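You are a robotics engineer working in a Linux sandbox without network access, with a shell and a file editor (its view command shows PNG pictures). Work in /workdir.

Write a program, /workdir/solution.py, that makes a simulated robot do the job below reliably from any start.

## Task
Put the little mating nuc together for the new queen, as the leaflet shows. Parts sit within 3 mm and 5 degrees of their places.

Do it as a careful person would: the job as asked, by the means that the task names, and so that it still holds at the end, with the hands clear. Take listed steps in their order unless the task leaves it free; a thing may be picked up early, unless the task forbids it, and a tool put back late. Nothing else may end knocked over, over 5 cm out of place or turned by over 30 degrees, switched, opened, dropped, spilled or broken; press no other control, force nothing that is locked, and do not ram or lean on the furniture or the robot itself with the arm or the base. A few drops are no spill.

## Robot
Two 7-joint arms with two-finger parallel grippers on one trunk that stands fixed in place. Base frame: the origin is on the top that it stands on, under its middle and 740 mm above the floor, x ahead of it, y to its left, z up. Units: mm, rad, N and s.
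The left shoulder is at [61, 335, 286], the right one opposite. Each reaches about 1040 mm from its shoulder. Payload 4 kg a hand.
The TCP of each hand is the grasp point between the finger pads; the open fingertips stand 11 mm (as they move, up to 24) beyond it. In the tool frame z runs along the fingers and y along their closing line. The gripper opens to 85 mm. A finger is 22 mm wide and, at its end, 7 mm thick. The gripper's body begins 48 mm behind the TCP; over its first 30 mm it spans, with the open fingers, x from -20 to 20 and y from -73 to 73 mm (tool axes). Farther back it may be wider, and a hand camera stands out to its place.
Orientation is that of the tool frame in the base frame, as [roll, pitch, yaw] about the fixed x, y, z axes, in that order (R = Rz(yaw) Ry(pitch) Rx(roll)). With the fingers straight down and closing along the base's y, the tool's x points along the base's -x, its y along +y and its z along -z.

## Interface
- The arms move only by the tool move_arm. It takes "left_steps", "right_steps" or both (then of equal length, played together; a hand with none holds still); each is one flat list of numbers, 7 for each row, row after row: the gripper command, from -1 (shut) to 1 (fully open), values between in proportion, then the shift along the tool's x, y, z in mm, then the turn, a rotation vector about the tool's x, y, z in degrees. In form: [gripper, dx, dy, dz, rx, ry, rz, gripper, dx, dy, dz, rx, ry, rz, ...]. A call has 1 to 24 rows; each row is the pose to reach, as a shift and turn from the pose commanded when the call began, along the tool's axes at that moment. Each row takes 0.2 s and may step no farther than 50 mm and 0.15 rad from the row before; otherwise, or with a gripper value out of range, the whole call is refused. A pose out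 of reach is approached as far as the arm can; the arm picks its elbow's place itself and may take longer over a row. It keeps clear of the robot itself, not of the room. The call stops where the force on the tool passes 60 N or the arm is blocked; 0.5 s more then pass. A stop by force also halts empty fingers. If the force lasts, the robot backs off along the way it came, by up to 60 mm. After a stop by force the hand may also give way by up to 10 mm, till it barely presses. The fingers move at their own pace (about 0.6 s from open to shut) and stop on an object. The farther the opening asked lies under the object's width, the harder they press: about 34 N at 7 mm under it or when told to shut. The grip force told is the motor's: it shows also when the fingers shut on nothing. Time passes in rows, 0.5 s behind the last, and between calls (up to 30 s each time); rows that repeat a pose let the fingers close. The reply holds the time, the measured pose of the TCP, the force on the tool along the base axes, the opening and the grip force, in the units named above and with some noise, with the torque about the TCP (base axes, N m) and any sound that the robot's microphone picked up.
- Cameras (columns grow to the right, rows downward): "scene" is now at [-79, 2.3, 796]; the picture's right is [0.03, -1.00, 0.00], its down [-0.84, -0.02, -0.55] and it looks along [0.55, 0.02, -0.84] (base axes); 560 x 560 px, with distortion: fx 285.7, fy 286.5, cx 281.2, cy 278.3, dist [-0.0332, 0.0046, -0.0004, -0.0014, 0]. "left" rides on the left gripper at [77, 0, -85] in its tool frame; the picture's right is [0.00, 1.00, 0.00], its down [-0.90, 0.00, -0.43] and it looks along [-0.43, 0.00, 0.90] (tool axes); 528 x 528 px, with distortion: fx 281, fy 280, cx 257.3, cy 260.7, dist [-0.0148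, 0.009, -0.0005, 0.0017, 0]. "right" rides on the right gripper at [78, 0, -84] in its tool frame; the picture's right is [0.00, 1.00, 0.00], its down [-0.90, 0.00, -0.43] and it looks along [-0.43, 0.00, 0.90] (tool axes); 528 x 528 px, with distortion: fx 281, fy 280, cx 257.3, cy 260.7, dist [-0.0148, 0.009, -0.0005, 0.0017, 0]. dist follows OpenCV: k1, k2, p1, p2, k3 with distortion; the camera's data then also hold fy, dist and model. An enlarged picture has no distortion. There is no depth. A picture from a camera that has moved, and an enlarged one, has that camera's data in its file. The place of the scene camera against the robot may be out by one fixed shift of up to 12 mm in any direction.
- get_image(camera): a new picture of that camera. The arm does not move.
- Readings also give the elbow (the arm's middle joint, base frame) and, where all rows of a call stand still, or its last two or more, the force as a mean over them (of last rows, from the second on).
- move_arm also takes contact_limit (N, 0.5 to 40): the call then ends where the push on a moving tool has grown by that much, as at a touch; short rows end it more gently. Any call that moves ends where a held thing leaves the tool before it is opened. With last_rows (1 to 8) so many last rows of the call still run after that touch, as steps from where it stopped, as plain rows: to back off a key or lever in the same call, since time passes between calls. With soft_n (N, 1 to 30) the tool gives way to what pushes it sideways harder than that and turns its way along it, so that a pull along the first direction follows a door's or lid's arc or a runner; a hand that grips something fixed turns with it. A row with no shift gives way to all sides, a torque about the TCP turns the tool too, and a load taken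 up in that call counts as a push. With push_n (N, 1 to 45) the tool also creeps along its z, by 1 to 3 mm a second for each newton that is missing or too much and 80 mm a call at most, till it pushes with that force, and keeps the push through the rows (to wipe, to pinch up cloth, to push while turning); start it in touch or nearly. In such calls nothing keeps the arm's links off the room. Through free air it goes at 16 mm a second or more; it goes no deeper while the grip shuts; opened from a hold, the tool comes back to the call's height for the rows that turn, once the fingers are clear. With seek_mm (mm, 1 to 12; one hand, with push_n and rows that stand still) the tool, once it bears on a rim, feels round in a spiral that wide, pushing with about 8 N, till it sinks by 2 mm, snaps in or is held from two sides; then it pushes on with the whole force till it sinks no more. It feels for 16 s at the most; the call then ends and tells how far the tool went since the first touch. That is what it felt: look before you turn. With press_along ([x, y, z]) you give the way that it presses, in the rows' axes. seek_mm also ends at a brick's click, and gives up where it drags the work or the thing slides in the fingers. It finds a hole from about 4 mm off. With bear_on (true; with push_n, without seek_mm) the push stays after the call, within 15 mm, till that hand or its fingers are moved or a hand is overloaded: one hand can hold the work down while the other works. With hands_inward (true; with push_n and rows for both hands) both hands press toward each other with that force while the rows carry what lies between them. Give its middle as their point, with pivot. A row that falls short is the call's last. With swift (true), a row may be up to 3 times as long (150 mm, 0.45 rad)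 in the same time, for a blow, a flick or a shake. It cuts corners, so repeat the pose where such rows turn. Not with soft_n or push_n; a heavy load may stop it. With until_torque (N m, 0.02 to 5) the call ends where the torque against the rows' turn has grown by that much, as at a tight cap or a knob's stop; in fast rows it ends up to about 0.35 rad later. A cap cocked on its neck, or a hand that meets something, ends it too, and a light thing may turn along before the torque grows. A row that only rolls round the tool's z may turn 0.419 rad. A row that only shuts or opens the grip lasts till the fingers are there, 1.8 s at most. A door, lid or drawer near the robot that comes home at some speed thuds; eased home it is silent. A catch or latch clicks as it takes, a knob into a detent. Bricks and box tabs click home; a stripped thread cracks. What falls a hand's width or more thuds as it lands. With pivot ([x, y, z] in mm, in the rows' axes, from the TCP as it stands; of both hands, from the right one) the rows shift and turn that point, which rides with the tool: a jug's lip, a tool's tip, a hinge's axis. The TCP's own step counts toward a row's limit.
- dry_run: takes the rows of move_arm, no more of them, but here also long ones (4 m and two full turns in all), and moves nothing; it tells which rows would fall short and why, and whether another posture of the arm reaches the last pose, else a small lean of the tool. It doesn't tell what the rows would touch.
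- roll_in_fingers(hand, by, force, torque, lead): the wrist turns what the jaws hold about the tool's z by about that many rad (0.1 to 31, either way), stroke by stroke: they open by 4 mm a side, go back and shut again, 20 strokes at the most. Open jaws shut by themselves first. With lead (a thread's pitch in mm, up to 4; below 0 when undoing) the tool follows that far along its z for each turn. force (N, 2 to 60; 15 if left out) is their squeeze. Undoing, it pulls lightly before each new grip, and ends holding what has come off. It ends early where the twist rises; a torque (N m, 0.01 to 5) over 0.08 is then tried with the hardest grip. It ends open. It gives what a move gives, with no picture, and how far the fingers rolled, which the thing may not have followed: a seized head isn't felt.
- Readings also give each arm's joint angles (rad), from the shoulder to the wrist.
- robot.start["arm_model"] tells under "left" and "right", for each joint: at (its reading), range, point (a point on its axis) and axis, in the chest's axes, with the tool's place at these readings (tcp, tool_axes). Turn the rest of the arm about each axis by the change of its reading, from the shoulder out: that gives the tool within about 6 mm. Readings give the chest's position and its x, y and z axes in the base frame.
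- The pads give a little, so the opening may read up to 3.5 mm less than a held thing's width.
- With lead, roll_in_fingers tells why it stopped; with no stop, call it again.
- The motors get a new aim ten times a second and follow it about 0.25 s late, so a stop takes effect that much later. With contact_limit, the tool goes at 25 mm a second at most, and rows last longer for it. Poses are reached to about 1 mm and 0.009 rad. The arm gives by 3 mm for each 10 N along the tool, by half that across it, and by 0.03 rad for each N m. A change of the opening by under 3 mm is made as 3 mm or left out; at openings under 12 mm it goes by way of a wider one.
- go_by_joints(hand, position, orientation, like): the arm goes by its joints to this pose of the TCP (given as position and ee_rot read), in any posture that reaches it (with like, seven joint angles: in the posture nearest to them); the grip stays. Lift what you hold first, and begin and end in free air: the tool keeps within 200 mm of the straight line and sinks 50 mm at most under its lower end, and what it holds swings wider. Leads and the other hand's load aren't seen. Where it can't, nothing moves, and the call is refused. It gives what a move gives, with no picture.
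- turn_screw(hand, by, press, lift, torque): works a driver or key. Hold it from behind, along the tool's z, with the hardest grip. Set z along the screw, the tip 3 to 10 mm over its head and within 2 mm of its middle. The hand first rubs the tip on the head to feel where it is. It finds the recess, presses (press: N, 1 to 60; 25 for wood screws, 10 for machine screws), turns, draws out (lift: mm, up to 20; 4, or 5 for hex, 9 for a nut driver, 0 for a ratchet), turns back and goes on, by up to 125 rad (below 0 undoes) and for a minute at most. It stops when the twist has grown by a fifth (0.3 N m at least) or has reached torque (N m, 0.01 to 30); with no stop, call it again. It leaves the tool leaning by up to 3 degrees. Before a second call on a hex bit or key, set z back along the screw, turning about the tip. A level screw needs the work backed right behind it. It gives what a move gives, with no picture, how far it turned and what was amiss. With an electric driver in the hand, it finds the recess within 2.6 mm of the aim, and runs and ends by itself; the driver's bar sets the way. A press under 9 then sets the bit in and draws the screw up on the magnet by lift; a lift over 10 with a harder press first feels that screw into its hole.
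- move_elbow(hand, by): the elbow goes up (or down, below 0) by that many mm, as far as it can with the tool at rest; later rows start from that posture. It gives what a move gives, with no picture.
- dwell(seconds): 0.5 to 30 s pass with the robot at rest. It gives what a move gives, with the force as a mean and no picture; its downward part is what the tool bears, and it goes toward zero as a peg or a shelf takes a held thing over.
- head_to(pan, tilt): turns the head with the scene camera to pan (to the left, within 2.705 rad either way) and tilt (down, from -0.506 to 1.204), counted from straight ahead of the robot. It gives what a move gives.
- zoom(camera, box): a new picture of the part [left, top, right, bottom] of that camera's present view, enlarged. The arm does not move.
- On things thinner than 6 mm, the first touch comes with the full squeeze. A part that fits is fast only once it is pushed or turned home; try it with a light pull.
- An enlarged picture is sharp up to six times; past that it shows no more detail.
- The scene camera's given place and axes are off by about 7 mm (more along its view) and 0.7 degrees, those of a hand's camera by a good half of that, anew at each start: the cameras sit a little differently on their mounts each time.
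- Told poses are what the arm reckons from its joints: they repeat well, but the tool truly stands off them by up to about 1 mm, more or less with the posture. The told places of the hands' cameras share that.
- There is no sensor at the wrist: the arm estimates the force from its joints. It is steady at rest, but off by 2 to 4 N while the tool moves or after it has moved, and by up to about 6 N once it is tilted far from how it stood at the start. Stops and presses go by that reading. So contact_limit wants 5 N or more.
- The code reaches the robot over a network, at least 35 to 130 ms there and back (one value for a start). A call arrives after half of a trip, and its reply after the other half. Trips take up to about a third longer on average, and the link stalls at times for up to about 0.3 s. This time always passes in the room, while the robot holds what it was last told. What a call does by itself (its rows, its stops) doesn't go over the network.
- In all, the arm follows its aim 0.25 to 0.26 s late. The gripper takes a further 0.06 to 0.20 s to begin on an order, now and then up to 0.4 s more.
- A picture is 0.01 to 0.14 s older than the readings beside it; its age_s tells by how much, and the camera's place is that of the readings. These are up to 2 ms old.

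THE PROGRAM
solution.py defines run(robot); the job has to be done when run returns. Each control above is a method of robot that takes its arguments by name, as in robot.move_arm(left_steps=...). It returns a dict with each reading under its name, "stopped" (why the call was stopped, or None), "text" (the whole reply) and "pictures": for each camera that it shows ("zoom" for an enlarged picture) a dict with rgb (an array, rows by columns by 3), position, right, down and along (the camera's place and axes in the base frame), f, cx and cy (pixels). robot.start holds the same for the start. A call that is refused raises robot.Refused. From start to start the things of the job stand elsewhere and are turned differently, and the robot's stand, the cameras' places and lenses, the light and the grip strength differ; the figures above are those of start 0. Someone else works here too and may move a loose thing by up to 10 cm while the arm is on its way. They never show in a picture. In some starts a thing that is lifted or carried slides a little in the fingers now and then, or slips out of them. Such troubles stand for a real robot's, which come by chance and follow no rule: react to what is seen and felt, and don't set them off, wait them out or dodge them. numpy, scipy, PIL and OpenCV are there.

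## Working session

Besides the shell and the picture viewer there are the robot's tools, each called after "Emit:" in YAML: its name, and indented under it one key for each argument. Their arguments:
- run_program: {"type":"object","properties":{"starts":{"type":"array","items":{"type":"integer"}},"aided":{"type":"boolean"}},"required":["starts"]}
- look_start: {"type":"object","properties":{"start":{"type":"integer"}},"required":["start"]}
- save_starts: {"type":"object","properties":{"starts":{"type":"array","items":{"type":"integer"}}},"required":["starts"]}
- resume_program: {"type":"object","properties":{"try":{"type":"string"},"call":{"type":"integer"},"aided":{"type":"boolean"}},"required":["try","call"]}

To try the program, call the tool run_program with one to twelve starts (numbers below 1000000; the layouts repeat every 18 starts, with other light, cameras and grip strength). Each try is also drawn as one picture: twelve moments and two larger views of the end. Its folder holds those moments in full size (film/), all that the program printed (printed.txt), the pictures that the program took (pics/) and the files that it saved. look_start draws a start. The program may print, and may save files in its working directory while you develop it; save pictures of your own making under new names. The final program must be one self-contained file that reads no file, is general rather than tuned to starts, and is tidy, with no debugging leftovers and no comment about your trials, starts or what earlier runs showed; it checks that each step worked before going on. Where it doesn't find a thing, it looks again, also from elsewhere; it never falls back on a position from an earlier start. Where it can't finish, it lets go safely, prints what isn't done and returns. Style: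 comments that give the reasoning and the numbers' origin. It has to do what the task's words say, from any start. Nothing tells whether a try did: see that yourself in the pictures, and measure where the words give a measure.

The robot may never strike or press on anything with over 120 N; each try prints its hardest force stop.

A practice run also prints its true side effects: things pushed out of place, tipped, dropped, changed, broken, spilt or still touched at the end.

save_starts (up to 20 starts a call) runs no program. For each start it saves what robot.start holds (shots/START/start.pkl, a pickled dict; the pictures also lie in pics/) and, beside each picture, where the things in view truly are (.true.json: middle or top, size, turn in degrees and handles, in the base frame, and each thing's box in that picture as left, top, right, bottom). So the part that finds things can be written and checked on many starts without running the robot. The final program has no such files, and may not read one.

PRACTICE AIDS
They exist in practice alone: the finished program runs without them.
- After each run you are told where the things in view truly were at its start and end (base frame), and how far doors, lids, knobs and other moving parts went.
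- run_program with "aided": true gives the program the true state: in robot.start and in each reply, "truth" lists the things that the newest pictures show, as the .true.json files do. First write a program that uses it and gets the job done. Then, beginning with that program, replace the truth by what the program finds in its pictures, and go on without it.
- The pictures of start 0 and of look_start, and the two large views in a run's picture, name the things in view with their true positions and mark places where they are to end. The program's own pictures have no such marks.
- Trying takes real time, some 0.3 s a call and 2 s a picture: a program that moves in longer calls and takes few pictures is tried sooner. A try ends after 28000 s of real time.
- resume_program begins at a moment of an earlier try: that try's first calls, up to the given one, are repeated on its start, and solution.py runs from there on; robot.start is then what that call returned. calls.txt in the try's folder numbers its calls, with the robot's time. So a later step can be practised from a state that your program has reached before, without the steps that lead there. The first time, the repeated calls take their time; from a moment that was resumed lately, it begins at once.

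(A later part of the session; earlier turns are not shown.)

```bash
cd /workdir && cat src/h_watch.py
```

```text
# ---------------------------------------------------------------- finding the things and keeping track of them

SEEN = 0.16  # agreement from which a close picture shows the thing; a wrong pose scores under 0.1
FIXED = [1e-3] * 3 + [1e-5] * 3  # deviations of a prior that lets nothing move


def middle_of(thing):
    return apply(thing.place(), thing.shape.middle)


def displacement(shape, A, B):
    """How far any corner of a shape is apart between two poses."""
    return np.linalg.norm(apply(A, shape.hull) - apply(B, shape.hull), axis=1).max()


def lookalikes(shape, T):
    """The pose, and those that look much like it: half turns about the middle of the shape's main solid, or about the
    crown board's knob. The stubby round parts have nearly the same outline however they lie."""
    centres = [shape.middle if shape in (FRAME, CORK, PLUG) else shape.solids[0].corners.mean(0)]
    centres += [shape.solids[1].corners.mean(0)] * (shape is CROWN)
    turns = [turn(axis, 180) for axis in ((EZ,) if shape in (BODY, CROWN, ROOF) else (EX, EY, EZ))]
    if shape in (CORK, PLUG):
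        turns = [pose(R=Rotation.align_vectors([axis], [EZ])[0].as_matrix()) for axis in even_directions(30)]
    return [T] + [T @ pose(centre) @ R @ pose(-centre) for centre in centres for R in turns]


def pinched(part, T):
    """A part's pose in the tool frame once the jaws have shut on it at T. Flat pads square and centre what they hold,
    but leave a round knob turned as it was."""
    off = T @ part.grip.T
    spin = rotvec(off) * (EY + EZ if part.shape is CROWN else EY)
    pinch = shift(z=fingertip(part.grip.width) - 5)
    return pinch @ pose((inv(pinch) @ off @ pinch)[:3, 3] * (1, 0, 1), rot(spin)) @ inv(pinch) @ inv(part.grip.T)


class Watch(Cell):
    def survey(self):
        """Find everything, and on the way learn how the cameras sit on their mounts."""
        for arm in self.arms.values():  # nothing is known yet: up first, then aside
            self.play(arm, rows_between(arm.T, arm.pulled_in(raised(arm.T, max(0, 350 - arm.T[2, 3])))))
        for arm in sorted(self.arms.values(), key=lambda a: -a.side * a.T[1, 3]):
            self.park(arm)
        board, body = self.board, self.body
        wide = self.look(None)
        balance(wide)
        best_of(board, search_board(wide), [wide], [], (20, 10, 6), 4, standing)
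        scene = self.look(None, board.T[:3, 3], 520)
        balance(scene, [board])
        # The leaflet is white like several parts, so it has to be known first. It stands about square to the board.
        poses = search(LEAFLET, [scene], [board], 0, board.T[:3, 3], wanted=2)
        x, y, _ = apply(inv(board.T), poses[0][:3, 3])
        poses += [board.T @ shift(x + dx, y + dy, -board.T[2, 3]) for dx in range(-80, 81, 40) for dy in (-30, 0, 30)]
        leaflets = [T for _, T in best_of(self.leaflet, poses, [scene], [board], (30, 15, 8), 4, standing)[:3]]
        body.T = search(BODY, [scene], self.things(), MAT, board.T[:3, 3], 430)[0]

        # Each hand looks at its end of the board, then at the body from two sides, which tells its camera's offset.
        views = []
        ends = sorted(apply(board.T, [(-270, -10, 30), (270, -10, 30)]), key=lambda end: -end[1])
        for arm, end in zip(self.arms.values(), ends):
            self.park(self.other(arm))
            self.go_and_see(arm, end[None], slants=(10, 25), distances=(340, 300), room=30)
            views.append(self.look(arm))
            balance(views[-1], self.things())
            for count, distance in enumerate((320, 250)):
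                earlier = views[len(views) - count:]
                self.go_and_see(arm, middle_of(body)[None], earlier, (30, 20), (distance, 320), [body], room=30)
                views.append(self.look(arm))
        # A camera's own finger pads are the one thing whose place it knows exactly.
        pads, cameras = [Thing(PADS, np.eye(4), name) for name in self.arms], [a.camera for a in self.arms.values()]
        priors = {pad: (pad.T, FIXED) for pad in pads}
        fit(views, pads, (), (16, 10, 6, 3, 1.5), priors, cameras)
        best_of(board, [board.T, board.T @ turn(EZ, 180)], views, [body], (25, 12, 6, 3), 2, standing)
        poses = search(BODY, views, self.things(body), MAT, body.T[:3, 3], wanted=2)
        best_of(body, poses + lookalikes(BODY, poses[0])[1:], views, self.things(), (12, 6, 3), 2, standing)
        for reaches in ((6, 4, 2.5), (4, 2.5, 1.5, 1.5)):
            # The board's rim and racks are rows of like edges, in which a fit may settle one edge off.
            shifted = [board.T @ shift(*way) for way in itertools.product((0, -16, 16, -32, 32), (0, -10, 10))]
            best_of(board, shifted, views, [body, self.leaflet], (10, 5, 3), 1.5, standing)
            priors[board] = standing(raised(board.T, -board.T[2, 3]), 0.3)
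            priors[body] = standing(raised(body.T, MAT - body.T[2, 3]), 0.3)
            fit(views, [board, body, *pads], [self.leaflet], reaches, priors, cameras)
        fit([scene], [board, body], [self.leaflet], (25, 15, 8, 4, 3), {t: (t.T, FIXED) for t in (board, body)},
            [self.scene])
        if agreement(views, board, self.things(), 2) < SEEN / 4:  # its border hardly stands out from the table
            raise Trouble("the board with the parts was not made out")
        body.sure = agreement(views, body, self.things(), 1.5) > SEEN
        views.append(scene)
        best_of(self.leaflet, leaflets, views, [board, body], (15, 8, 5), 4, standing)

        # Parts that stand in their racks come first, and large parts before small: what is known misleads no search.
        for part in self.parts:
            if part.homes and self.spot(part, views, in_rack=True)[0][0] < SEEN:
                part.T = None
        for part in sorted((p for p in self.parts if p.T is None), key=lambda p: -p.shape.radius):
            if self.spot(part, views)[0][0] < SEEN / 2:
                part.T = None
        for part in self.parts:
            part.sure = part.T is not None and tilt(part.T) < 5

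    def spot(self, part, views, near=None, in_rack=False):
        """Rough poses of a part from far pictures, as (score, pose), the best first."""
        others, poses = self.things(part), [self.board.T @ home for home in part.homes]
        if in_rack:
            return best_of(part, poses, views, others, (4, 2.5), 1.5, lambda T: (T, [2] * 3 + [0.03] * 3))
        if part is self.body:
            poses = search(BODY, views, others, MAT, near, wanted=3)
            return best_of(part, poses + lookalikes(BODY, poses[0])[1:], views, self.things(), (12, 6, 3), 1.5,
                           lambda T: standing(T, 5))
        return best_of(part, poses + search(part.shape, views, others, near=near), views, others, (8, 4, 2.5), 1.5)

    def inspect(self, part):
        """Look at a resting part from near and from several sides; tells whether it is there."""
        middle, part.views = middle_of(part), []
        arm = self.free_arm_for(middle)
        points = apply(part.T, part.shape.hull * 0.9 + part.shape.middle * 0.1)
        for slant in (30, 45, 45)[:2 + (part.shape in (RED, GREEN))]:  # a slide's knob may hide under it
            try:
                self.go_and_see(arm, points, part.views, (slant, 20), (240, 320), [part])
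            except Trouble:
                if not part.views:
                    raise
            part.views.append(self.look(arm, middle, part.shape.radius + 35))
        if part is self.body:
            poses = [part.T] + search(BODY, part.views, self.things(part), MAT, middle, wanted=2)
            score = best_of(part, [turned for T in poses for turned in lookalikes(BODY, T)], part.views, self.things(),
                            (15, 8, 4, 2, 1.2), prior=lambda T: standing(T, 5))
        else:
            others = self.things(part)
            # A search can't find a part that is sunk in its holder or its seat, so these are tried besides.
            poses = [self.board.T @ home for home in part.homes] + [self.body.T @ seat for seat in part.seats[:1]]
            poses = [part.T] + [T for T in poses if np.linalg.norm(apply(T, part.shape.middle) - middle) < 50]
            best_of(part, poses + search(part.shape, part.views, others, near=middle, wanted=3), part.views, others)
            for _ in range(2):  # the true pose may be two such turns away
                score = best_of(part, lookalikes(part.shape, part.T), part.views, others, (5, 2.5, 1.2, 1))
        if part.round and tilt(part.T) > 8:  # of a round part's headings, take the one with a level x axis
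            axis = part.T[:3, 2]
            level = unit(np.cross(EZ, axis))
            part.T = pose(part.T[:3, 3], np.c_[level, np.cross(axis, level), axis])
        # Bare wood passes more easily for a small round part, and the bare mat for the clear board.
        part.sure = score[0][0] > SEEN * (2 if part.round or part.shape.clear else 1.2)
        return part.sure

    def find(self, part, afresh=False):
        """Make sure of a resting part's pose: look where it should be, then around there, then everywhere.
        Afresh: what was taken for the part may have been something else, so begin with everywhere."""
        if afresh:
            part.last = None
        elif part.T is not None:
            if part.sure:
                return
            part.last = middle_of(part)
            if self.inspect(part):
                return
        places = list(apply(self.board.T, [(x, y, 20) for x in (-300, 0, 300) for y in (-110, 110)]))
        for near, spots in ((part.last, [part.last] * 2), (None, places)):
            if spots[0] is None:
                continue
            if part is not self.body:
                part.T = None
            views = []
            for spot in sorted(spots, key=lambda p: p[1]):
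                arm = self.free_arm_for(spot)
                try:
                    self.go_and_see(arm, np.array([(*spot[:2], 40)]), views[-1:], (20, 10, 35), (330, 380), [part], 30)
                except Trouble:
                    continue
                views.append(self.look(arm))
            if near is None:
                self.park(arm)
                views.append(self.look(None, self.board.T[:3, 3], 620))
            for score, part.T in self.spot(part, views, near)[:2] if views else ():
                if score > SEEN / 4 and self.inspect(part):
                    return
        if part is not self.body:
            part.T = None
        raise Trouble(f"the {part.name} is nowhere to be seen")

    def track(self, thing, views, but=None):
        """Bring a resting thing's pose up to date; the agreement with the last of the pictures."""
        start, others, results = thing.T, self.things(but), []
        expected, sigma = standing(start, 2) if thing is self.body else (start, [3, 3, 2, 0.02, 0.02, 0.1])
        for reaches, loose in (((2, 1.2, 1), 1), ((10, 5, 2.5, 1.5, 1), 2)):
            thing.T = start
            fit(views, [thing], others, reaches, {thing: (expected, np.multiply(sigma, loose))})
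            score = agreement(views[-1:], thing, others)
            # Most of the time nothing has moved, so a pose farther off has to agree better by that much more.
            results.append((score / (1 + min(displacement(thing.shape, start, thing.T), 20) / 30), score, thing.T))
        _, score, T = max(results, key=lambda result: result[0])
        thing.T = T if score > SEEN / 2 else start
        return score

    def track_held(self, part, views, fresh=False, side=None):
        """Bring a held part's pose up to date from its own hand's pictures; tells by how many mm it has slipped.

        One camera judges depth poorly, so the pose is kept tied to the anchor unless another agrees clearly better.
        With a picture from the side, by the other hand, the body is fitted too, and so is that camera's place, because
        the two arms' readings disagree by a millimetre or two.
        """
        others, anchor, body, cameras = self.things(), part.anchor, self.body.T, []
        pinch = shift(z=fingertip(part.grip.width) - 5)
        if side:
            cameras, views = [Camera(side.camera.name)], views + [side]
            cameras[0].cast, side.told, side.camera = side.camera.cast, side.T, cameras[0]

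        def attempt(start, reaches, slide, swing):
            part.T, self.body.T = start, body
            priors = {part: (start, [slide, 0.3, slide, 0.004, swing, swing if part.shape is CROWN else 0.004])}
            if side:
                priors[self.body], side.camera.mount = standing(body, 2), np.eye(4)
            fit(views, list(priors), others, reaches, priors, cameras)
            # Its weight can only draw it outward; that it sits deeper than was thought takes two cameras to prove.
            inward = -(inv(pinch) @ part.T @ inv(anchor) @ pinch)[2, 3]
            return agreement(views, part, others) * (inward < (20 if side else 3)), part.T, self.body.T

        reaches = (4, 2.5, 1.5, 1) if fresh or side else (1.5, 1)
        steady = attempt(anchor, reaches, 1.5, 0.015) if fresh else attempt(anchor, reaches, 0.7, 0.005)
        loose = [attempt(anchor, (3, 1.5, 1), 3, 0.05), attempt(shift(z=4.5) @ anchor, (3, 1.5, 1), 3, 0.05),
                 attempt(anchor, (10, 5, 2.5, 1.5, 1), 6, 0.15)]
        if max(result[0] for result in (steady, *loose)) < 1.5 * SEEN:
            loose += [attempt(pinch @ shift(z=dz) @ turn(EY, a) @ inv(pinch) @ anchor, (8, 4, 2, 1), 6, 0.15)
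                      for a, dz in ((0, 6), (12, 2), (-12, 2), (25, 2), (-25, 2), (45, 2), (-45, 2))]
        if fresh and not part.round:  # it may have been moved along the pads while the hand came down
            shifted = [part.grip.bent(aside, 0, 0, 0) for aside in (-45, -30, -15, 15, 30, 45)]
            loose += [attempt(inv(g.T), (8, 4, 2, 1), 6, 0.05) for g in shifted if bearing(part.shape, g) > 20]
        best = max(loose, key=lambda result: result[0])
        slip = displacement(part.shape, anchor, best[1])
        slipped = best[0] > max(1.15 * steady[0], SEEN) and slip > 1.2
        if slipped and best[0] < 1.6 * steady[0] + 0.05:  # most edges lie alike in both poses; the others must decide
            old, new = own_edges(views, part, others, steady[1], best[1])
            slipped = new > 3 * old + 2.5
        _, part.T, self.body.T = best if slipped else steady
        if slipped or fresh:
            part.anchor = part.T
        return slip * slipped
```

```bash
cd /workdir && cat src/00_head.py src/b_parts.py src/f_grips.py
```

```text
"""Put the mating nuc together in the leaflet's order: body, queen excluder, feeder, three comb frames, the two slides,
crown board, cork and cell plug, roof.

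Every thing is modelled as a few convex solids. It is found in the pictures by its colours, and placed by fitting the
model's edges to the pictures' edges. The fits have a millimetre of play or less, so a carried part and the nuc are
measured in the same pictures, and the part is lowered by feel. A part that lies awkwardly is passed from hand to hand.
After any trouble the part and the nuc are sought anew, and the step begins again from where they are then.
"""
import heapq
import itertools
from contextlib import contextmanager, suppress
from functools import cached_property, lru_cache

import cv2
import numpy as np
from scipy.spatial import ConvexHull
from scipy.spatial.transform import Rotation


# ---------------------------------------------------------------- the parts
# Sizes in mm, measured in close pictures. Each part's origin is the middle of its underside as it stands in the nuc.

# A colour is: log(red / green) and log(blue / green), both against the board's grey mat, the spread of each, and the
# range of the mean log level from deep shade to full light.
COLOURS = {
    "mat": (0.00, 0.00, 0.045, 0.04, 3.9, 4.95), "rack": (0.33, -0.10, 0.16, 0.09, 2.8, 4.5),
    "blue": (-0.08, 0.06, 0.05, 0.045, 4.2, 5.6), "white": (0.09, -0.02, 0.05, 0.06, 4.6, 5.7),
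    "paper": (0.12, -0.07, 0.05, 0.07, 4.4, 5.6), "steel": (0.05, -0.02, 0.09, 0.09, 3.9, 5.5),
    "wood": (0.31, -0.33, 0.08, 0.09, 3.7, 5.4), "handle": (0.38, -0.35, 0.06, 0.08, 4.3, 5.3),
    "cork": (0.32, -0.34, 0.06, 0.07, 4.1, 5.3), "fondant": (0.18, -0.23, 0.05, 0.07, 4.0, 5.2),
    "comb": (0.34, -0.88, 0.11, 0.22, 3.6, 5.1), "yellow": (0.25, -1.15, 0.09, 0.32, 3.8, 5.4),
    "red": (1.03, -0.06, 0.22, 0.11, 3.5, 5.2), "green": (-0.50, -0.35, 0.18, 0.10, 3.4, 5.1),
    "orange": (0.64, -0.80, 0.11, 0.36, 3.4, 5.2), "black": (0.04, 0.03, 0.10, 0.08, 2.0, 4.35),
    "pad": (0.05, -0.02, 0.15, 0.15, 2.0, 5.0), "clear": (0.01, 0.02, 0.11, 0.11, 4.5, 5.6),
}
COLOUR_NUMBER = {name: i for i, name in enumerate(COLOURS)}
COLOUR_TABLE = np.array(list(COLOURS.values()), np.float32)

MAT = 9.0  # the top of the board's mat
NOTCHES = (-72, -36, 0)  # along the body, for the frames
GROOVE = 26.1  # for the excluder
CHANNEL = 48  # to either side, on the outer wall, for the slides
FEED_HOLE, CELL_HOLE = 63, -18  # along the crown board


def prism(ring, axis, a, b, colour=None):
    """A polygon, given in the two other axes, drawn out along an axis from a to b."""
    return Solid(np.insert(np.array(ring, float), axis, a, 1), np.insert(np.array(ring, float), axis, b, 1), colour)


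def body_shape():
    solids = [box(-94, 94, -54, 54, 0, 12, "wood")]
    for s in (1, -1):
        solids += [box(-108, 108, s * 61, s * 68, 0, 107, "blue"), box(s * 101, s * 108, -61, 61, 0, 107, "blue"),
                   box(-101, 101, s * 54, s * 61, 0, 85, "blue"), box(s * 94, s * 101, -54, 54, 0, 85, "blue"),
                   box(s * 94, s * 101, -61, 61, 85, 99, "wood"),
                   box(s * CHANNEL - 25, s * CHANNEL + 25, -75.6, -68, 4, 8, "steel")]
        for a, b in zip([-94] + [x + 6.75 for x in NOTCHES], [x - 6.75 for x in NOTCHES] + [94]):
            tooth = [(a, 85), (b, 85), (b, 96), (b - 2 * (b < 94), 99), (a + 2 * (a > -94), 99), (a, 96)]
            solids.append(prism(tooth, 1, s * 54, s * 61, "steel"))
        for k in (1, -1):
            solids += [box(GROOVE + k * 2.25, GROOVE + k * 6.1, s * 48, s * 54, 12, 84.5, "wood"),
                       box(s * CHANNEL + k * 25, s * CHANNEL + k * 29, -75.6, -68, 4, 49, "steel"),
                       box(s * CHANNEL + k * 19, s * CHANNEL + k * 25, -75.6, -72.6, 8, 49, "steel")]
    return Shape(solids, 4)


def board_shape():
    """The board that the parts are laid out on, with its racks."""
    solids = [box(-430, 430, -160, 160, 0, 8.5, "wood"), box(-423, 423, -153, 153, 8.5, MAT, "mat"),
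              cone(16.2, 16.2, MAT, 31, "rack", 50, -120), cone(21.2, 21.2, MAT, 31, "rack", 118, -120)]
    for s in (1, -1):
        solids += [box(x + s * 5.2, x + s * 12.2, -122, -28, MAT, 25, "rack") for x in (-175, -233, -291)]
        solids += [box(x - 23, x + 23, -115 + s * 2.2, -115 + s * 10, MAT, 28, "rack") for x in (-95, -20)]
        solids += [box(-349 + s * 2, -349 + s * 9, -115, -35, MAT, 25, "rack"),
                   box(275 + s * 66.8, 275 + s * 73.2, -143, -33, MAT, 19, "rack")]
    return Shape(solids, 8, hollows=[cone(9, 9, MAT, 45, x=50, y=-120), cone(13.5, 13.5, MAT, 45, x=118, y=-120)])


def slide_shape(colour):
    return Shape([box(-24, 24, -1.5, 1.5, 0, 74, colour), box(-7, 7, -22.3, -1.5, 60, 74, colour)], 2)


BODY, BOARD = body_shape(), board_shape()
RACKS = Shape(BOARD.solids[2:])
LEAFLET = Shape([prism([(-96, 1), (-94, 0), (41, 264), (39, 265)], 0, -210, 210, "paper"),
                 box(-210, 210, -96, 96, 0, 2, "paper")], 10)
MAST = Shape([cone(55, 55, 0, 850, x=-15, sides=12)], 30)  # it carries the scene camera
FRAME = Shape([box(-6, 6, -60, 60, 66, 78, "wood"), box(-4, 4, -43, 43, 0, 7, "wood"),
               box(-2, 2, -43, 43, 7, 66, "comb"), *(box(-4, 4, s * 43, s * 48.5, 0, 66, "wood") for s in (1, -1))])
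EXCLUDER = Shape([box(-1.5, 1.5, -53, 53, 0, 85, "yellow"), box(-6, 6, -30, 30, 75, 85, "yellow")])
FEEDER = Shape([box(-25, 25, -49, 49, 3, 46, "fondant"), box(-25, 25, -6, 6, 62, 74, "white"),
                box(-25, 25, -49, 49, 0, 3, "white"),
                *(box(s * 25, s * 28, -52, 52, 0, 74, "white") for s in (1, -1)),
                *(box(-25, 25, s * 49, s * 52, 0, 74, "white") for s in (1, -1))])
RED, GREEN = slide_shape("red"), slide_shape("green")
CROWN = Shape([box(-100, 100, -60, 60, 0, 3, "clear"), cone(7.5, 7.5, 3, 17, "black", 20)], 4,
              holes=[(CELL_HOLE, 0, 3, 8), (FEED_HOLE, 0, 3, 13)], clear=True)
KNOB = Shape(CROWN.solids[1:], 1.5)
PLUG = Shape([cone(5, 7.5, 0, 6, "orange"), cone(7.5, 7.5, 6, 19.5, "orange"),
              cone(11.8, 11.8, 19.5, 32.7, "orange")], 2)
CORK = Shape([cone(11, 12, 0, 9, "cork"), cone(16.8, 16.8, 9, 21.8, "cork")], 2)
ROOF = Shape([box(-115, 115, -75, 75, 0, 32.5, "white"), box(-40, 40, -8, 8, 32.5, 52.5, "handle")], 5,
             hollows=[box(-110, 110, -70, 70, -20, 22)])


# ---------------------------------------------------------------- the gripper

def fingertip(opening):
    """How far the fingertips stand beyond the TCP: 11 mm when open, and they swing on links of 57.5 mm."""
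    return 11 + np.sqrt(57.5 ** 2 - (37 - (85 - opening) / 2) ** 2) - 44


PADS = Shape([prism([(-11, -27), (11, -27), (11, 8.5), (9.5, 10), (-9.5, 10), (-11, 8.5)], 1, s * 42.5, s * 49, "pad")
              for s in (1, -1)], 1.5)  # of the open gripper, in its tool frame


@lru_cache(None)
def gripper_shape(opening, whole=True):
    """The gripper in its tool frame, as the other hand's camera shows it; not whole: what its own camera sees."""
    w, tip = opening / 2, fingertip(opening)
    solids = []
    for s in (1, -1):
        for half, ring in ((11, [(0, 0), (6.5, 0), (6.5, -39), (0, -39)]),
                           (8, [(6.5, -7), (12.5, -7), (27, -39), (6.5, -39)]),
                           (14.5, [(0, -39), (27, -39), (33, -52), (33, -60), (0, -60)])):
            solids.append(prism([(s * (w + y), tip + z) for y, z in ring], 0, -half, half))
    swing = 0.68 - 0.8 * opening / 85  # of the 32 mm cranks that drive the fingers
    links = [(w + 33, tip - 60), (38 + 32 * np.cos(swing), -85 + 32 * np.sin(swing)), (45, -103)]
    solids.append(prism(links + [(-y, z) for y, z in links[::-1]], 0, -20, 20))
    if whole:
        solids += [cone(41, 41, -185, -90, sides=12), box(-54, -28, -17, 17, -122, -75),
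                   box(38, 96, -21, 21, -122, -77), box(0, 74, -46, 46, -182, -143)]
    return Shape(solids)


@lru_cache(None)
def gripper_probes(opening):
    """Points over the gripper, and the room that each wants: none at the fingers, more where the model is coarse."""
    points, room = [], []
    for i, solid in enumerate(gripper_shape(opening).solids):
        gap, wanted = (4, 0) if i in (0, 3) else (7, 0) if i < 6 else (10, 1) if i == 6 else (22, 8)
        some = [a + (b - a) * np.linspace(0, 1, int(np.linalg.norm(b - a) / gap) + 2)[:-1, None]
                for a, b, *_ in solid.edges()]
        some = np.vstack(some + [solid.corners, solid.skin(1.5 * gap)[0]])
        points.append(some)
        room.append(np.full(len(some), wanted))
    return np.vstack(points), np.concatenate(room)


# ---------------------------------------------------------------- ways to hold the parts, and their places in the nuc

class Grip:
    """The tool's pose in a part's frame, the width between the pads, and how much the grip is disliked."""

    def __init__(self, T, width, cost):
        self.T, self.width, self.cost = T, width, cost

    def bent(self, aside, deeper, lean, skew):
        """This grip shifted between the pads (mm) and turned about the fingertips (degrees)."""
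        tips = shift(z=fingertip(self.width) - 4)
        T = self.T @ tips @ shift(aside, 0, deeper) @ turn(EY, lean) @ turn(EX, skew) @ inv(tips)
        return Grip(T, self.width, self.cost + 1)


def bearing(shape, grip):
    """The area (mm^2) on which the weaker pad would bear; 0 if something wider than the grip is in its way."""
    x, z = (a.ravel() for a in np.meshgrid(np.arange(-10, 11, 2), fingertip(grip.width) - np.arange(0.5, 14)))
    pads = [apply(grip.T, np.c_[x, np.full(len(x), s * (grip.width / 2 + 5)), z]) for s in (1, -1)]
    gaps = [shape.entries(*ends).min(1) * (grip.width + 10) - 5 for ends in (pads, pads[::-1])]
    return min(2 * np.sum(gap < 0.8) * (gap.min() > -1) for gap in gaps)


def grips(anchors, closing, width, approaches, beyond, leans=(0,), cost=0.0, skews=(0,)):
    """Grips with the fingertips so far beyond an anchor, leaning about the closing line, the camera on either side.
    A skew leans the hand toward one finger, to keep it off a wall; friction holds the part askew between the pads."""
    found = []
    for anchor, approach, lean, skew, side in itertools.product(anchors, approaches, leans, skews, (1, -1)):
        y, z = side * unit(closing), apply(turn(closing, lean), approach)
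        depth = beyond + width / 2 * abs(np.sin(np.radians(skew))) - fingertip(width)
        T = pose(anchor, np.c_[np.cross(y, z), y, z]) @ turn(EX, skew) @ shift(z=depth)
        found.append(Grip(T, width, cost + abs(lean) / 25 + abs(skew) / 5))
    return found


def round_grips(anchor, width, approach, beyond, leans, cost=0.0):
    return [grip for a in np.radians(range(0, 180, 30))
            for grip in grips([anchor], (np.cos(a), np.sin(a), 0), width, [approach], beyond, leans, cost)]


def odd_grips(shape, T, count=900):
    """Random grips from above on any two facing surfaces of a shape that lies at T. The broad ones near its middle
    cost the least."""
    found, (points, normals, _), down, depths = [], shape.skin.values(), -T[2, :3], np.arange(0.25, 80, 0.5)
    for i in RANDOM.choice(np.flatnonzero(np.abs(normals @ down) < 0.85), count):
        inside = shape.distances(points[i] - depths[:, None] * normals[i]).min(1) < 0
        widths = depths[1:][inside[:-1] & ~inside[1:]] - 0.25
        if len(widths):
            width = RANDOM.choice(widths)
            anchor, approach = points[i] - width / 2 * normals[i], unit(down - down @ normals[i] * normals[i])
            lean, skew = RANDOM.normal(0, (22, 6))
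            pair = grips([anchor], normals[i], width, [approach], RANDOM.uniform(-2, 10), [lean], 5, [skew])
            if (area := bearing(shape, pair[0])) > 45:
                for grip in pair:
                    grip.cost += 200 / area + np.linalg.norm(np.cross(anchor - shape.middle, down)) / 30
                found += pair
    return found


SLIGHT, WIDE = (0, 12, -12, 25, -25), (0, 20, -20, 40, -40)
ANY = (0, 22, -22, 45, -45, 67, -67, 90, -90)

# The bars are held by their top 8 mm only: deeper, the fingers' links would meet the nuc's ledge or the next part.
# The costly grips serve to take up a part that lies on its side, for the other hand to take it over.
FRAME_GRIPS = (grips([(0, 0, 74)], EX, 12, [-EZ], 4, SLIGHT)
               + grips([(0, y, 74) for y in (-30, 30)], EX, 12, [-EZ], 4, WIDE, 3)
               + grips([(0, y, 39) for y in (-28, 0, 28)], EZ, 78, [EX, -EX], 2.5, SLIGHT, 4)
               + grips([(0, y, 72) for y in (-61, 61)], EZ, 12, [EX, -EX], 3, (0,), 6)
               + grips([(0, 45, 30)], EX, 8, [-EY], 4, WIDE, 4) + grips([(0, -45, 30)], EX, 8, [EY], 4, WIDE, 4)
               + grips([(0, 0, 4)], EX, 8, [EZ], 4, WIDE, 4))
EXCLUDER_GRIPS = (grips([(0, 0, 81)], EX, 12, [-EZ], 4, SLIGHT)
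                  + grips([(0, y, 81) for y in (-20, 20)], EX, 12, [-EZ], 4, WIDE, 3)
                  + grips([(2.3, y, 80) for y in (-20, 20)], EZ, 10, [-EX], 0, (0,), 6)
                  + grips([(-2.3, y, 80) for y in (-20, 20)], EZ, 10, [EX], 0, (0,), 6)
                  + grips([(0, 48, 35)], EX, 3, [-EY], 8, WIDE, 4) + grips([(0, -48, 35)], EX, 3, [EY], 8, WIDE, 4)
                  + grips([(0, 0, 5)], EX, 3, [EZ], 8, WIDE, 4))
FEEDER_GRIPS = (grips([(0, 0, 68)], EY, 12, [-EZ], 9, SLIGHT)
                + grips([(0, y, 66) for y in (-28, 28)], EX, 56, [-EZ], 6, WIDE, 4))
SLIDE_GRIPS = (grips([(0, -15.5, 67)], EX, 14, [apply(turn(EX, 10), -EZ)], 5, (0, -10, 15, 35, 55, 80))
               + grips([(0, 0, z) for z in (18, 30, 36, 42, 54)], EX, 48, [EY, -EY], 4, WIDE, 2, (0, 8, -8))
               + grips([(0, 0, 6)], EX, 48, [EZ], 8, WIDE, 2)
               + grips([(0, 0, z) for z in (12, 30)], EX, 48, [EY], 0, (0,), 8)
               + grips([(x, 0, 37) for x in (-12, 12)], EZ, 74, [EY, -EY], 3, SLIGHT, 4)
               + grips([(18, 0, 25)], EY, 3, [-EX], 8, WIDE, 2) + grips([(-18, 0, 25)], EY, 3, [EX], 8, WIDE, 2)
               + grips([(0, 0, 6)], EY, 3, [EZ], 8, WIDE, 2))
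for slide_grip in SLIDE_GRIPS[:12]:  # from the knob's side, the camera sees the slide's foot and the channel
    slide_grip.cost += 3 * (slide_grip.T[0, 1] > 0)
CROWN_GRIPS = round_grips((20, 0, 11), 15, -EZ, 5, SLIGHT[:3])
for crown_grip in CROWN_GRIPS:  # from over the near end, the camera sees three of the clear board's edges
    crown_grip.cost += 1.5 * (1 - crown_grip.T[0, 0])
PLUG_GRIPS = (round_grips((0, 0, 27), 24, -EZ, 5, (0,)) + round_grips((0, 0, 28.5), 24, -EZ, 4, (22, -22))
              + round_grips((0, 0, 31), 24, -EZ, 3.5, (42, -42), 6) + round_grips((0, 0, 6), 15, EZ, 3, ANY, 3)
              + grips([(0, 0, 16.5)], EZ, 33, [EY, -EY], 4, WIDE, 4))
CORK_GRIPS = (round_grips((0, 0, 16), 34, -EZ, 4, ANY) + round_grips((0, 0, 4), 24, EZ, 3, SLIGHT[:3], 3)
              + grips([(0, 0, 11)], EZ, 22, [EY, -EY], 4, WIDE, 4))
ROOF_GRIPS = grips([(0, 0, 44)], EY, 16, [-EZ], 7, SLIGHT)


class Part(Thing):
    """A part and what is to become of it.

    seat: its origin in the body's frame when it is in. turns: the headings in which it fits there. stops: offsets from
    the seat at which it is looked at on its way in; the second is 7 mm above where it first has to fit. nudges: the
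    directions in which that fit is tight. homes: its poses in the board's racks. key: the height in the part at which
    it has to fit. push: the force (N) with which it may be pushed home; tapered ends need more to centre themselves.
    """

    def __init__(self, name, shape, grips_=(), seat=None, turns=(), stops=(), nudges=(), homes=(), key=0, push=8):
        super().__init__(shape)
        self.name, self.grips, self.nudges, self.homes = name, grips_, nudges, homes
        self.key, self.push = key * EZ, push
        self.seats = [pose(seat) @ turn(EZ, degrees) for degrees in turns]
        self.stops = [np.array(stop if np.ndim(stop) else (0, 0, stop), float) for stop in stops]
        self.round = len(turns) > 2
        self.grip = None  # by which it is held
        self.anchor = None  # its pose in the fingers when it was last seen to have moved there
        self.views = []  # close pictures of it where it lies now
        self.sure = False  # is its pose known well enough to reach for it?
        self.last = None  # where it was lost from sight
        self.source = None  # where it was taken from


def list_steps():
    """The leaflet's steps in their order; within a step the order is free."""
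    both, any_way = (0, 180), range(0, 360, 30)
    slides = [Part(name, shape, SLIDE_GRIPS, (x, -70.3, 8), (0,), [(0, -3, 115), 48, 32], [EY, EX],
                   [shift(rack, -115, MAT) @ turn(EZ, a) for a in both])
              for name, shape, x, rack in (("vent slide", GREEN, CHANNEL, -20), ("entrance slide", RED, -CHANNEL, -95))]
    return [
        [Part("queen excluder", EXCLUDER, EXCLUDER_GRIPS, (GROOVE, 0, 12), both, [118, 94, 79, 62], [EX, EY],
              [shift(-349, -75, MAT)])],
        [Part("feeder", FEEDER, FEEDER_GRIPS, (63.1, 0, 12), both, [118, 94, 74], [EY, EX])],
        [Part("comb frame", FRAME, FRAME_GRIPS, (x, 0, 19), both, [110, 29, 17], [EY], [shift(rack, -75, MAT)], key=66)
         for x, rack in zip(NOTCHES, (-175, -233, -291))],
        slides,
        [Part("crown board", CROWN, CROWN_GRIPS, (0, 0, 99), (0,), [55, 15], [EY, EX],
              [shift(275, -88, 19) @ turn(EZ, a) for a in both])],
        [Part("cork", CORK, CORK_GRIPS, (FEED_HOLE, 0, 93), any_way, [45, 16], [EX, EY], [shift(118, -120, 22)],
              push=14),
         Part("cell plug", PLUG, PLUG_GRIPS, (CELL_HOLE, 0, 82.5), any_way, [55, 26], [EX, EY], [shift(50, -120, 11)],
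              push=14)],
        [Part("roof", ROOF, ROOF_GRIPS, (0, 0, 97), both, [55, 18], [EY, EX])],
    ]
```

```bash
cd /workdir && ls runs | tail -15; cat lg.py | head -40; cat mkres.py; cat drop2.py; cat nd2.py; cat dbg.py
```

```text
015_start63
015_start64
015_start65
017_start62
018_start55
019_start66
019_start67
019_start68
019_start69
019_start70
019_start71
019_start72
019_start75
sim_start20
sim_start5
import sys,re
# usage: lg.py run 'part name' occurrence_from count [moves]
L=open('runs/%s/log.txt'%sys.argv[1] if sys.argv[1][0]!='/' else sys.argv[1]+'/log.txt').read().split('==== install ')[1:]
if len(sys.argv)==2:
    for i,b in enumerate(L):
        t=re.findall(r' t(\d+) ',b) or ['?']; e=re.findall(r'!!!! (.*)',b); print(i,b.split('\n')[0],'t',t[0],t[-1],'entries',b.count('sight<try_entry'),e[0][8:-1] if e else '')
    sys.exit()
a,b=(list(map(int,sys.argv[2].split('-')))*2)[:2]; mx=int(sys.argv[3]) if len(sys.argv)>3 else 999; out=[]
for blk in L[a:b+1]:
    for l in blk.split('\n'):
        if re.match(r'#\d+ t\d+ . (shift_to|travel<(park|go_and))',l) and 'STOP' not in l and 'all' not in sys.argv: continue
        l=re.sub(r'<(try_entry|seat_part|insert|close_on|pick|find|inspect|hand_over)(?=[< ]|$)','',l); l=re.sub(r'stopped in row (\d+).*',r'\1',l); l=re.sub(r'\[( *-?\d\.\d? *){7}\]','',l); l=re.sub(r' +',' ',l)
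        if ' view ' in l: out.append(' v'+l.split()[2]+l.split()[3][0]); continue
        if 'track nuc body' in l: out.append(' |b '+' '.join(re.sub(r'True ','',l[15:]).split()[:2])); continue
        l=re.sub(r'track [a-z ]+','',l) if l.startswith(' track') and not out.append('') else l
        if l.startswith(' ') and re.match(r' [01]\.',l): out.append(l.replace('True ','')); continue
        if re.match(r'#\d+ t',l) and 'full' not in sys.argv: l=re.sub(r'\([^)]*\) ','',l,count=1)
        out.append(('' if l.startswith(' track') else '\n')+l.replace('True ',''))
print('\n'.join(''.join(out).split('\n')[:mx]))
# mkres.py RUN VIEW FIRSTSTEP LASTSTEP : writes res.py, a harness that goes on from that view of a stored run
import sys,pickle,base64,zlib,re,os,numpy as np
run,n,a,b=sys.argv[1],*map(int,sys.argv[2:5]); d='runs/'+run
st=pickle.load(open('shots/%s/start.pkl'%run.split('start')[1],'rb'))
for p in st['pictures'].values(): p['rgb']=np.zeros(p['rgb'].shape,np.uint8)
st={k:v for k,v in st.items() if k!='truth'}
f=f'{d}/s{n:03d}.pk'; state=pickle.load(open(f,'rb')) if os.path.exists(f) else pickle.load(open(f'{d}/v{n:03d}.pk','rb'))['state']
blob=base64.b64encode(zlib.compress(pickle.dumps((st,state,pickle.load(open(d+'/survey.pk','rb'))[1])))).decode()
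zooms=[int(l.split()[0]) for l in open(d+'/calls.txt') if l.split()[-1]=='zoom']
print('resume at call',zooms[n-1]-1)
open('res.py','w').write('''
import base64, zlib
_ST, _STATE, _CAMS = pickle.loads(zlib.decompress(base64.b64decode("%s")))
_CAP[0] = 1e9
class _Proxy:
    def __init__(self, r): self._r, self.start = r, _ST
    def __getattr__(self, k): return getattr(self._r, k)
def _run0(robot):
    job = Job(_Proxy(robot))
    for name, (m, c) in _CAMS.items():
        cam = job.scene if name == "scene" else job.arms[name].camera; cam.mount, cam.cast = m, c
    for t, (T, h) in zip((job.board, job.leaflet, job.body, *job.parts), _STATE):
        t.T, t.holder = T, job.body if h == "body" else h
    pickle.dump((_STATE, _CAMS), open("survey.pk", "wb"))
    job.take_in(robot.dwell(seconds=0.5)); _CAP[0] = _S["clock"] + 600
    for a in job.arms.values(): a.asked = a.opening
    job.body.sure = True
    for p in job.parts: p.sure, p.last = False, middle_of(job.body) if p.T is None else None
    for step in job.steps[%d:%d]:
        if job.work_through([p for p in step if p.holder is not job.body]): break
    job.clear_away()
'''%(blob,a,b))
# ---- practice-only: let parts fall while they are carried, mostly near the nuc, to try the recovery
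_CAP[0] = 1300; _D = {}
@_wrap(Watch, "survey")
def _survey2(old, self):
    old(self)
    rng = np.random.default_rng(int(self.robot.start["pictures"]["scene"]["rgb"].astype(np.int64).sum() % 1000003))
    del self.steps[_LAST:]
    _D.update({p: rng.random() ** _POW for st in self.steps[_FIRST:] for p in st if rng.random() < _P})
    print("drops", [(k.name[:5], round(v, 2)) for k, v in _D.items()])
@_wrap(Cell, "travel")
def _travel(old, self, arm, goal, rows=None):
    part = self.load(arm)
    if part in _D and rows is not None and _who().split("<")[0] == "insert":
        k = max(min(int(_D.pop(part) * len(rows)), len(rows) - 1), len(rows) - 17, 0)
        self.play(arm, rows[:max(k - 3, 0)])
        some = rows[max(k - 3, 0):k + 2]; some += [some[-1]] * 2; steps = []
        for i, row in enumerate(some):
            M = inv(arm.T) @ row
            steps += [float(x) for x in (min(arm.opening + 8, 85) / 42.5 - 1 if i >= min(k, 3) - 1 else -1, *M[:3, 3], *np.degrees(rotvec(M)))]
        _log("   DROP", part.name, _f(inv(self.body.T) @ rows[k] @ part.T))
        reply = self.robot.move_arm(**{arm.name + "_steps": steps}); arm.read(reply)
        self.play(arm, [arm.T])
        rows = rows[k + 2:] or [rows[-1]]
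    return old(self, arm, goal, rows)
_FIRST, _LAST, _P, _POW = 0, 3, 0.8, 0.4
# ---- practice-only logging, appended to the program by build.py
import os, pickle, sys, time, warnings
warnings.filterwarnings("ignore", "Gimbal")
LOG = open("log.txt", "w")
def _f(T):
    return "None" if T is None else "(%.1f %.1f %.1f|%.1f %.1f %.1f)" % (*T[:3, 3], *Rotation.from_matrix(T[:3, :3]).as_euler("xyz", degrees=True))
def _who():
    f, names = sys._getframe(2), []
    while f and len(names) < 4:
        if f.f_code.co_name[0] not in "_<" and f.f_code.co_name not in ("run", "install", "work_through"):
            names.append(f.f_code.co_name)
        f = f.f_back
    return "<".join(names)
def _log(*a):
    print(*a, file=LOG, flush=True)
_S = dict(n=0, calls=0, clock=0); _CAP = [900]; _MOVES = []
_run0 = run
def run(robot):
    try:
        _run0(robot)
    except KeyboardInterrupt:
        print("capped")
    finally:
        pickle.dump(_MOVES, open("moves.pk", "wb"))
def _wrap(cls, name):
    def deco(fn):
        old = getattr(cls, name)
        setattr(cls, name, lambda self, *a, **k: fn(old, self, *a, **k))
    return deco
@_wrap(Cell, "take_in")
def _take_in(old, self, reply):
    _S["calls"] += 1; _S["clock"] = reply["clock"]; _S["reply"] = reply
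    return old(self, reply)
@_wrap(Cell, "play")
def _play(old, self, arm, rows, **k):
    stopped = "exc"
    if _S["clock"] > _CAP[0]:
        _CAP[0] = 1e9; raise KeyboardInterrupt
    _MOVES.append((arm.name, arm.T, rows[-1], k))
    try:
        stopped = old(self, arm, rows, **k)
        return stopped
    finally:
        r = _S["reply"]; _MOVES[-1] += (arm.T, stopped, _S["calls"])
        _log("#%d t%.0f %s %s n=%d" % (_S["calls"], _S["clock"], arm.name[0], _who(), len(rows)), _f(arm.T), "err", np.round(arm.T[:3, 3] - rows[-1][:3, 3], 1), "%.2f" % angle(arm.T, rows[-1]),
             "F", np.round(arm.force, 1), "o%.1f" % arm.opening, np.round(arm.q, 1) if len(rows) > 8 and not k else "", "STOP " + stopped[:90] if stopped else "")
@_wrap(Cell, "look")
def _look(old, self, arm, *a):
    v = old(self, arm, *a)
    _S["n"] += 1; _S["calls"] += 1; v.n = _S["n"]
    cv2.imwrite("v%03d.png" % v.n, v.rgb[:, :, ::-1])
    pickle.dump(dict(f=v.f, centre=v.centre, told=v.told, camera=v.camera.name, mount=v.camera.mount, cast=v.camera.cast, tools=v.tools, openings=v.openings, balls=v.balls, state=_state(self)), open("v%03d.pk" % v.n, "wb"))
    _log("#%d view %d %s %s" % (_S["calls"], v.n, v.camera.name, _who()))
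    return v
def _state(job):
    return [(t.T, "body" if t.holder is job.body else t.holder) for t in (job.board, job.leaflet, job.body, *job.parts)]
@_wrap(Watch, "track")
def _track(old, self, part, views, *a):
    before = part.T; score = old(self, part, views, *a)
    extra = "" if part is self.body else " inbody " + _f(inv(self.body.T) @ part.place(self.tools()))
    _log("   track", getattr(part, "name", "seen"), "%.2f" % score, "d%.1f" % displacement(part.shape, before, part.T), _f(part.T), extra)
    pickle.dump(_state(self), open("s%03d.pk" % views[-1].n, "wb"))
    return score
@_wrap(Watch, "track_held")
def _held(old, self, part, views, **k):
    before = part.T; slip = old(self, part, views, **k)
    _log("   track", part.name, "%.2f" % agreement(views, part, self.things()), "d%.1f" % displacement(part.shape, before, part.T), "SLIP %.1f" % slip if slip else "", "JOINT" if k.get("side") else "",
         "slid " + _f(part.T @ part.grip.T), "inbody " + _f(inv(self.body.T) @ part.place(self.tools())))
    pickle.dump(_state(self), open("s%03d.pk" % views[-1].n, "wb"))
    return slip
@_wrap(Job, "try_entry")
def _entry(old, self, arm, part, seat, *a):
    ok = old(self, arm, part, seat, *a)
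    _log("   ENTRY", part.name, ok, _f(inv(seat) @ inv(self.body.T) @ arm.T @ part.T))
    return ok
_best_of = best_of
def best_of(thing, poses, views, *a, **k):
    r = _best_of(thing, poses, views, *a, **k)
    _log("   best", getattr(thing, "name", "board/leaflet"), _who(), " ".join("%.2f" % s for s, _ in r), _f(r[0][1]))
    return r
@_wrap(Watch, "survey")
def _survey(old, self):
    old(self)
    _log("mounts", *[_f(c.mount) + str(np.round(c.cast[:2], 2)) for c in (self.scene, *(a.camera for a in self.arms.values()))])
    pickle.dump((_state(self), {c.name: (c.mount, c.cast) for c in (self.scene, *(a.camera for a in self.arms.values()))}), open("survey.pk", "wb"))
@_wrap(Watch, "inspect")
def _inspect(old, self, part):
    ok = old(self, part)
    for v in part.views:
        pickle.dump(_state(self), open("s%03d.pk" % v.n, "wb"))
    return ok
@_wrap(Job, "ways_to_take")
def _plan(old, self, part, pressed):
    t = time.process_time()
    for arm, grip, opening in old(self, part, pressed):
        _log("== plan", part.name, arm.name, "w", grip.width, opening, "cost %.1f" % grip.cost, _f(grip.T), "lean %.0f" % lean(part.T @ grip.T), "%.1fs" % (time.process_time() - t))
        yield arm, grip, opening
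    _log("== no plan", "%.1fs" % (time.process_time() - t))
@_wrap(Job, "install")
def _install(old, self, part):
    _log("==== install", part.name)
    try:
        return old(self, part)
    except Exception as e:
        _log("!!!!", repr(e))
        if not isinstance(e, Trouble):
            import traceback; _log(traceback.format_exc()); print("EXCEPTION", traceback.format_exc())
        raise
```

Emit:
save_starts:
  starts: [66,71,72,75]

```text
shots/66: start.pkl, pics/000_scene.true.json, pics/000_right.true.json, pics/000_left.true.json
shots/71: start.pkl, pics/000_scene.true.json, pics/000_right.true.json, pics/000_left.true.json
shots/72: start.pkl, pics/000_scene.true.json, pics/000_right.true.json, pics/000_left.true.json
shots/75: start.pkl, pics/000_scene.true.json, pics/000_right.true.json, pics/000_left.true.json
```

```bash
cd /workdir && for r in 66 71 72 75; do echo == $r; python lg.py 019_start$r; grep DROP runs/019_start$r/log.txt; done; cat ov.py; cat st.py; cat q16.py
```

```text
== 66
0 queen excluder t 95 108 entries 0 'the queen excluder has left the fingers'
1 queen excluder t 109 119 entries 0 there is no way to take the queen excluder and put it in'
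2 queen excluder t 131 177 entries 0 'the queen excluder is nowhere to be seen'
3 queen excluder t 181 213 entries 0 there is no way to take the queen excluder and put it in'
4 queen excluder t 228 231 entries 0 there is no way to take the queen excluder and put it in'
5 queen excluder t 245 281 entries 0 'the queen excluder is nowhere to be seen'
6 queen excluder t 285 323 entries 0 'the queen excluder is nowhere to be seen'
7 queen excluder t 327 364 entries 0 'the queen excluder is nowhere to be seen'
8 queen excluder t 367 406 entries 0 'the queen excluder is nowhere to be seen'
   DROP queen excluder (-9.7 77.8 129.1|-0.5 0.1 -157.8)
== 71
0 queen excluder t 86 97 entries 0 'the queen excluder has left the fingers'
1 queen excluder t 98 116 entries 0 there is no way to take the queen excluder and put it in'
2 queen excluder t 126 176 entries 0 'the comb frame has left the fingers'
3 queen excluder t 177 189 entries 0 'the right hand got no proper grip on the queen excluder'
4 queen excluder t 190 202 entries 0 'the right hand got no proper grip on the queen excluder'
5 queen excluder t 205 246 entries 0 'the right hand got no proper grip on the queen excluder'
6 queen excluder t 247 259 entries 0 'the right hand got no proper grip on the queen excluder'
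7 queen excluder t 260 272 entries 0 'the right hand got no proper grip on the queen excluder'
8 queen excluder t 274 288 entries 0 'the right hand got no proper grip on the queen excluder'
   DROP queen excluder (273.0 194.6 127.2|-0.3 2.0 -168.2)
== 72
0 queen excluder t 70 95 entries 0 'the queen excluder has left the fingers'
1 queen excluder t 96 111 entries 0 there is no way to take the queen excluder and put it in'
2 queen excluder t 127 185 entries 0 there is no way to take the queen excluder and put it in'
3 queen excluder t 197 203 entries 0 there is no way to take the queen excluder and put it in'
4 queen excluder t 220 225 entries 0 there is no way to take the queen excluder and put it in'
5 queen excluder t 240 297 entries 0 there is no way to take the queen excluder and put it in'
6 queen excluder t 312 318 entries 0 there is no way to take the queen excluder and put it in'
7 queen excluder t 334 339 entries 0 there is no way to take the queen excluder and put it in'
8 queen excluder t 354 374 entries 0 there is no way to take the queen excluder and put it in'
   DROP queen excluder (-15.8 -14.0 129.5|-0.2 0.4 -40.0)
== 75
0 queen excluder t 103 114 entries 0 'the queen excluder has left the fingers'
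1 queen excluder t 116 129 entries 0 there is no way to take the queen excluder and put it in'
2 queen excluder t 161 201 entries 0 there is no way to take the queen excluder and put it in'
3 queen excluder t 232 237 entries 0 there is no way to take the queen excluder and put it in'
4 queen excluder t 268 275 entries 0 there is no way to take the queen excluder and put it in'
5 queen excluder t 306 344 entries 0 there is no way to take the queen excluder and put it in'
6 queen excluder t 377 383 entries 0 there is no way to take the queen excluder and put it in'
7 queen excluder t 414 420 entries 0 there is no way to take the queen excluder and put it in'
8 queen excluder t 451 489 entries 0 there is no way to take the queen excluder and put it in'
   DROP queen excluder (-186.0 19.9 127.6|0.2 1.0 -12.3)
from dev import *
SHAPES=[BOARD,LEAFLET,BODY]+[p.shape for st in list_steps() for p in st]
def things_of(state):
    L=[Thing(sh,T,h) for sh,(T,h) in zip(SHAPES,state)]
    for t in L:
        if t.holder=='body': t.holder=L[2]
    return L
def getview(d,n,cams=None):
    k=pickle.load(open(f'{d}/v{n:03d}.pk','rb')); c=Camera(k['camera']) if cams is None else cams[k['camera']]
    if cams is None: c.mount,c.cast=k['mount'],k['cast']
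    T=k['told']; v=View(dict(rgb=cv2.imread(f'{d}/v{n:03d}.png')[:,:,::-1],f=k['f'],cx=k['centre'][0]+.5,cy=k['centre'][1]+.5,position=T[:3,3],right=T[:3,0],down=T[:3,1],along=T[:3,2]),c,k['tools'],k['openings'],k['balls'])
    v.before=things_of(k['state']); p=f'{d}/s{n:03d}.pk'; v.after=things_of(pickle.load(open(p,'rb'))) if os.path.exists(p) else v.before; v.n=n
    return v
if __name__=='__main__':
    a=sys.argv[1:]; raw='raw' in a; sv='sv' in a; sc=1.5 if 'big' in a else 1; ims=[]
    for x in a:
        if x in('raw','sv','big'): continue
        if not x.isdigit(): d=x if x[0]=='/' else 'runs/'+x; continue
        if sv:
            st,m=pickle.load(open(d+'/survey.pk','rb')); cams=newmounts()
            for c in cams: cams[c].mount,cams[c].cast=m[c]
            v=getview(d,int(x),cams); L=things_of(st)
        else: v=getview(d,int(x)); L=v.after
        L=[t for t in L if t.T is not None]
        ims.append(label(overlay(v,[] if raw else [t for t in L if sv or t.shape not in(BOARD,LEAFLET)],L,sc),x))
    montage(ims,2 if sc>1 or len(ims)==4 else min(3,len(ims)))
from dev import *
class Rob:
    class Refused(Exception): pass
def load_view(d,n,job):
    p=pickle.load(open(f'{d}/v{n:03d}.pk','rb')); v=View.__new__(View)
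    cam=job.scene if p['camera']=='scene' else job.arms[p['camera']].camera
    cam.mount,cam.cast=p['mount'],p['cast']
    v.camera,v.tools,v.openings,v.balls,v.f,v.centre,v.told=cam,p['tools'],p['openings'],p['balls'],p['f'],p['centre'],p['told']
    v.rgb=cv2.imread(f'{d}/v{n:03d}.png')[:,:,::-1].copy(); v.size=np.array(v.rgb.shape[1::-1]); v.n=n; v.state=p['state']
    return v
def job_at(run,n):
    d='/workdir/runs/'+run; r=Rob(); r.start=pickle.load(open('/workdir/shots/%d/start.pkl'%(int(run.split('start')[1])%18),'rb'))
    job=Job(r); job.d=d
    for name,(m,c) in pickle.load(open(d+'/survey.pk','rb'))[1].items():
        cam=job.scene if name=='scene' else job.arms[name].camera; cam.mount,cam.cast=m,c
    v=load_view(d,n,job); f=f'{d}/s{n:03d}.pk'; state=pickle.load(open(f,'rb')) if os.path.exists(f) else v.state
    for t,(T,h) in zip((job.board,job.leaflet,job.body,*job.parts),state):
        t.T,t.holder=T,job.body if h=='body' else h
        if t is not job.board and t is not job.leaflet and t.held: t.grip=min(t.grips,key=lambda g:apart(g.T,inv(T))+angle(g.T,inv(T))); t.anchor=T
    for h,a in job.arms.items():
        a.T=v.tools[h]; a.opening=v.openings[h]; a.asked=0 if job.load(a) else a.opening
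        c=a.follow(a.home[1],rows_between(a.home[0],a.T)) or a.follow(a.home[1],rows_between(a.home[0],a.T,True)); a.q=c[-1] if c else a.home[1]
        if not c: print('no q for',h)
    return job,v
def part(job,name): return [p for p in job.parts if p.name.startswith(name)][0]
from st import *
job,v=job_at(sys.argv[1],int(sys.argv[2])); p=part(job,sys.argv[3]); print('inbody',fmt(inv(job.body.T)@p.T)); L=[]
for g in p.grips+odd_grips(p.shape,p.T,2000):
    tool=p.T@g.T
    if lean(tool)<85: L.append((job.room(p,p.T,tool,g.width,8),g))
for lo,hi in ((0,52),(52,65),(65,85)):
  for r,g in sorted([x for x in L if lo<=lean(p.T@x[1].T)<hi],key=lambda x:-x[0])[:4]:
    tool=p.T@g.T; print(g.width,fmt(g.T),'lean %.0f room %.1f bear %d'%(lean(tool),r,bearing(p.shape,g)),[a.might_reach(tool) for a in job.arms.values()])
```

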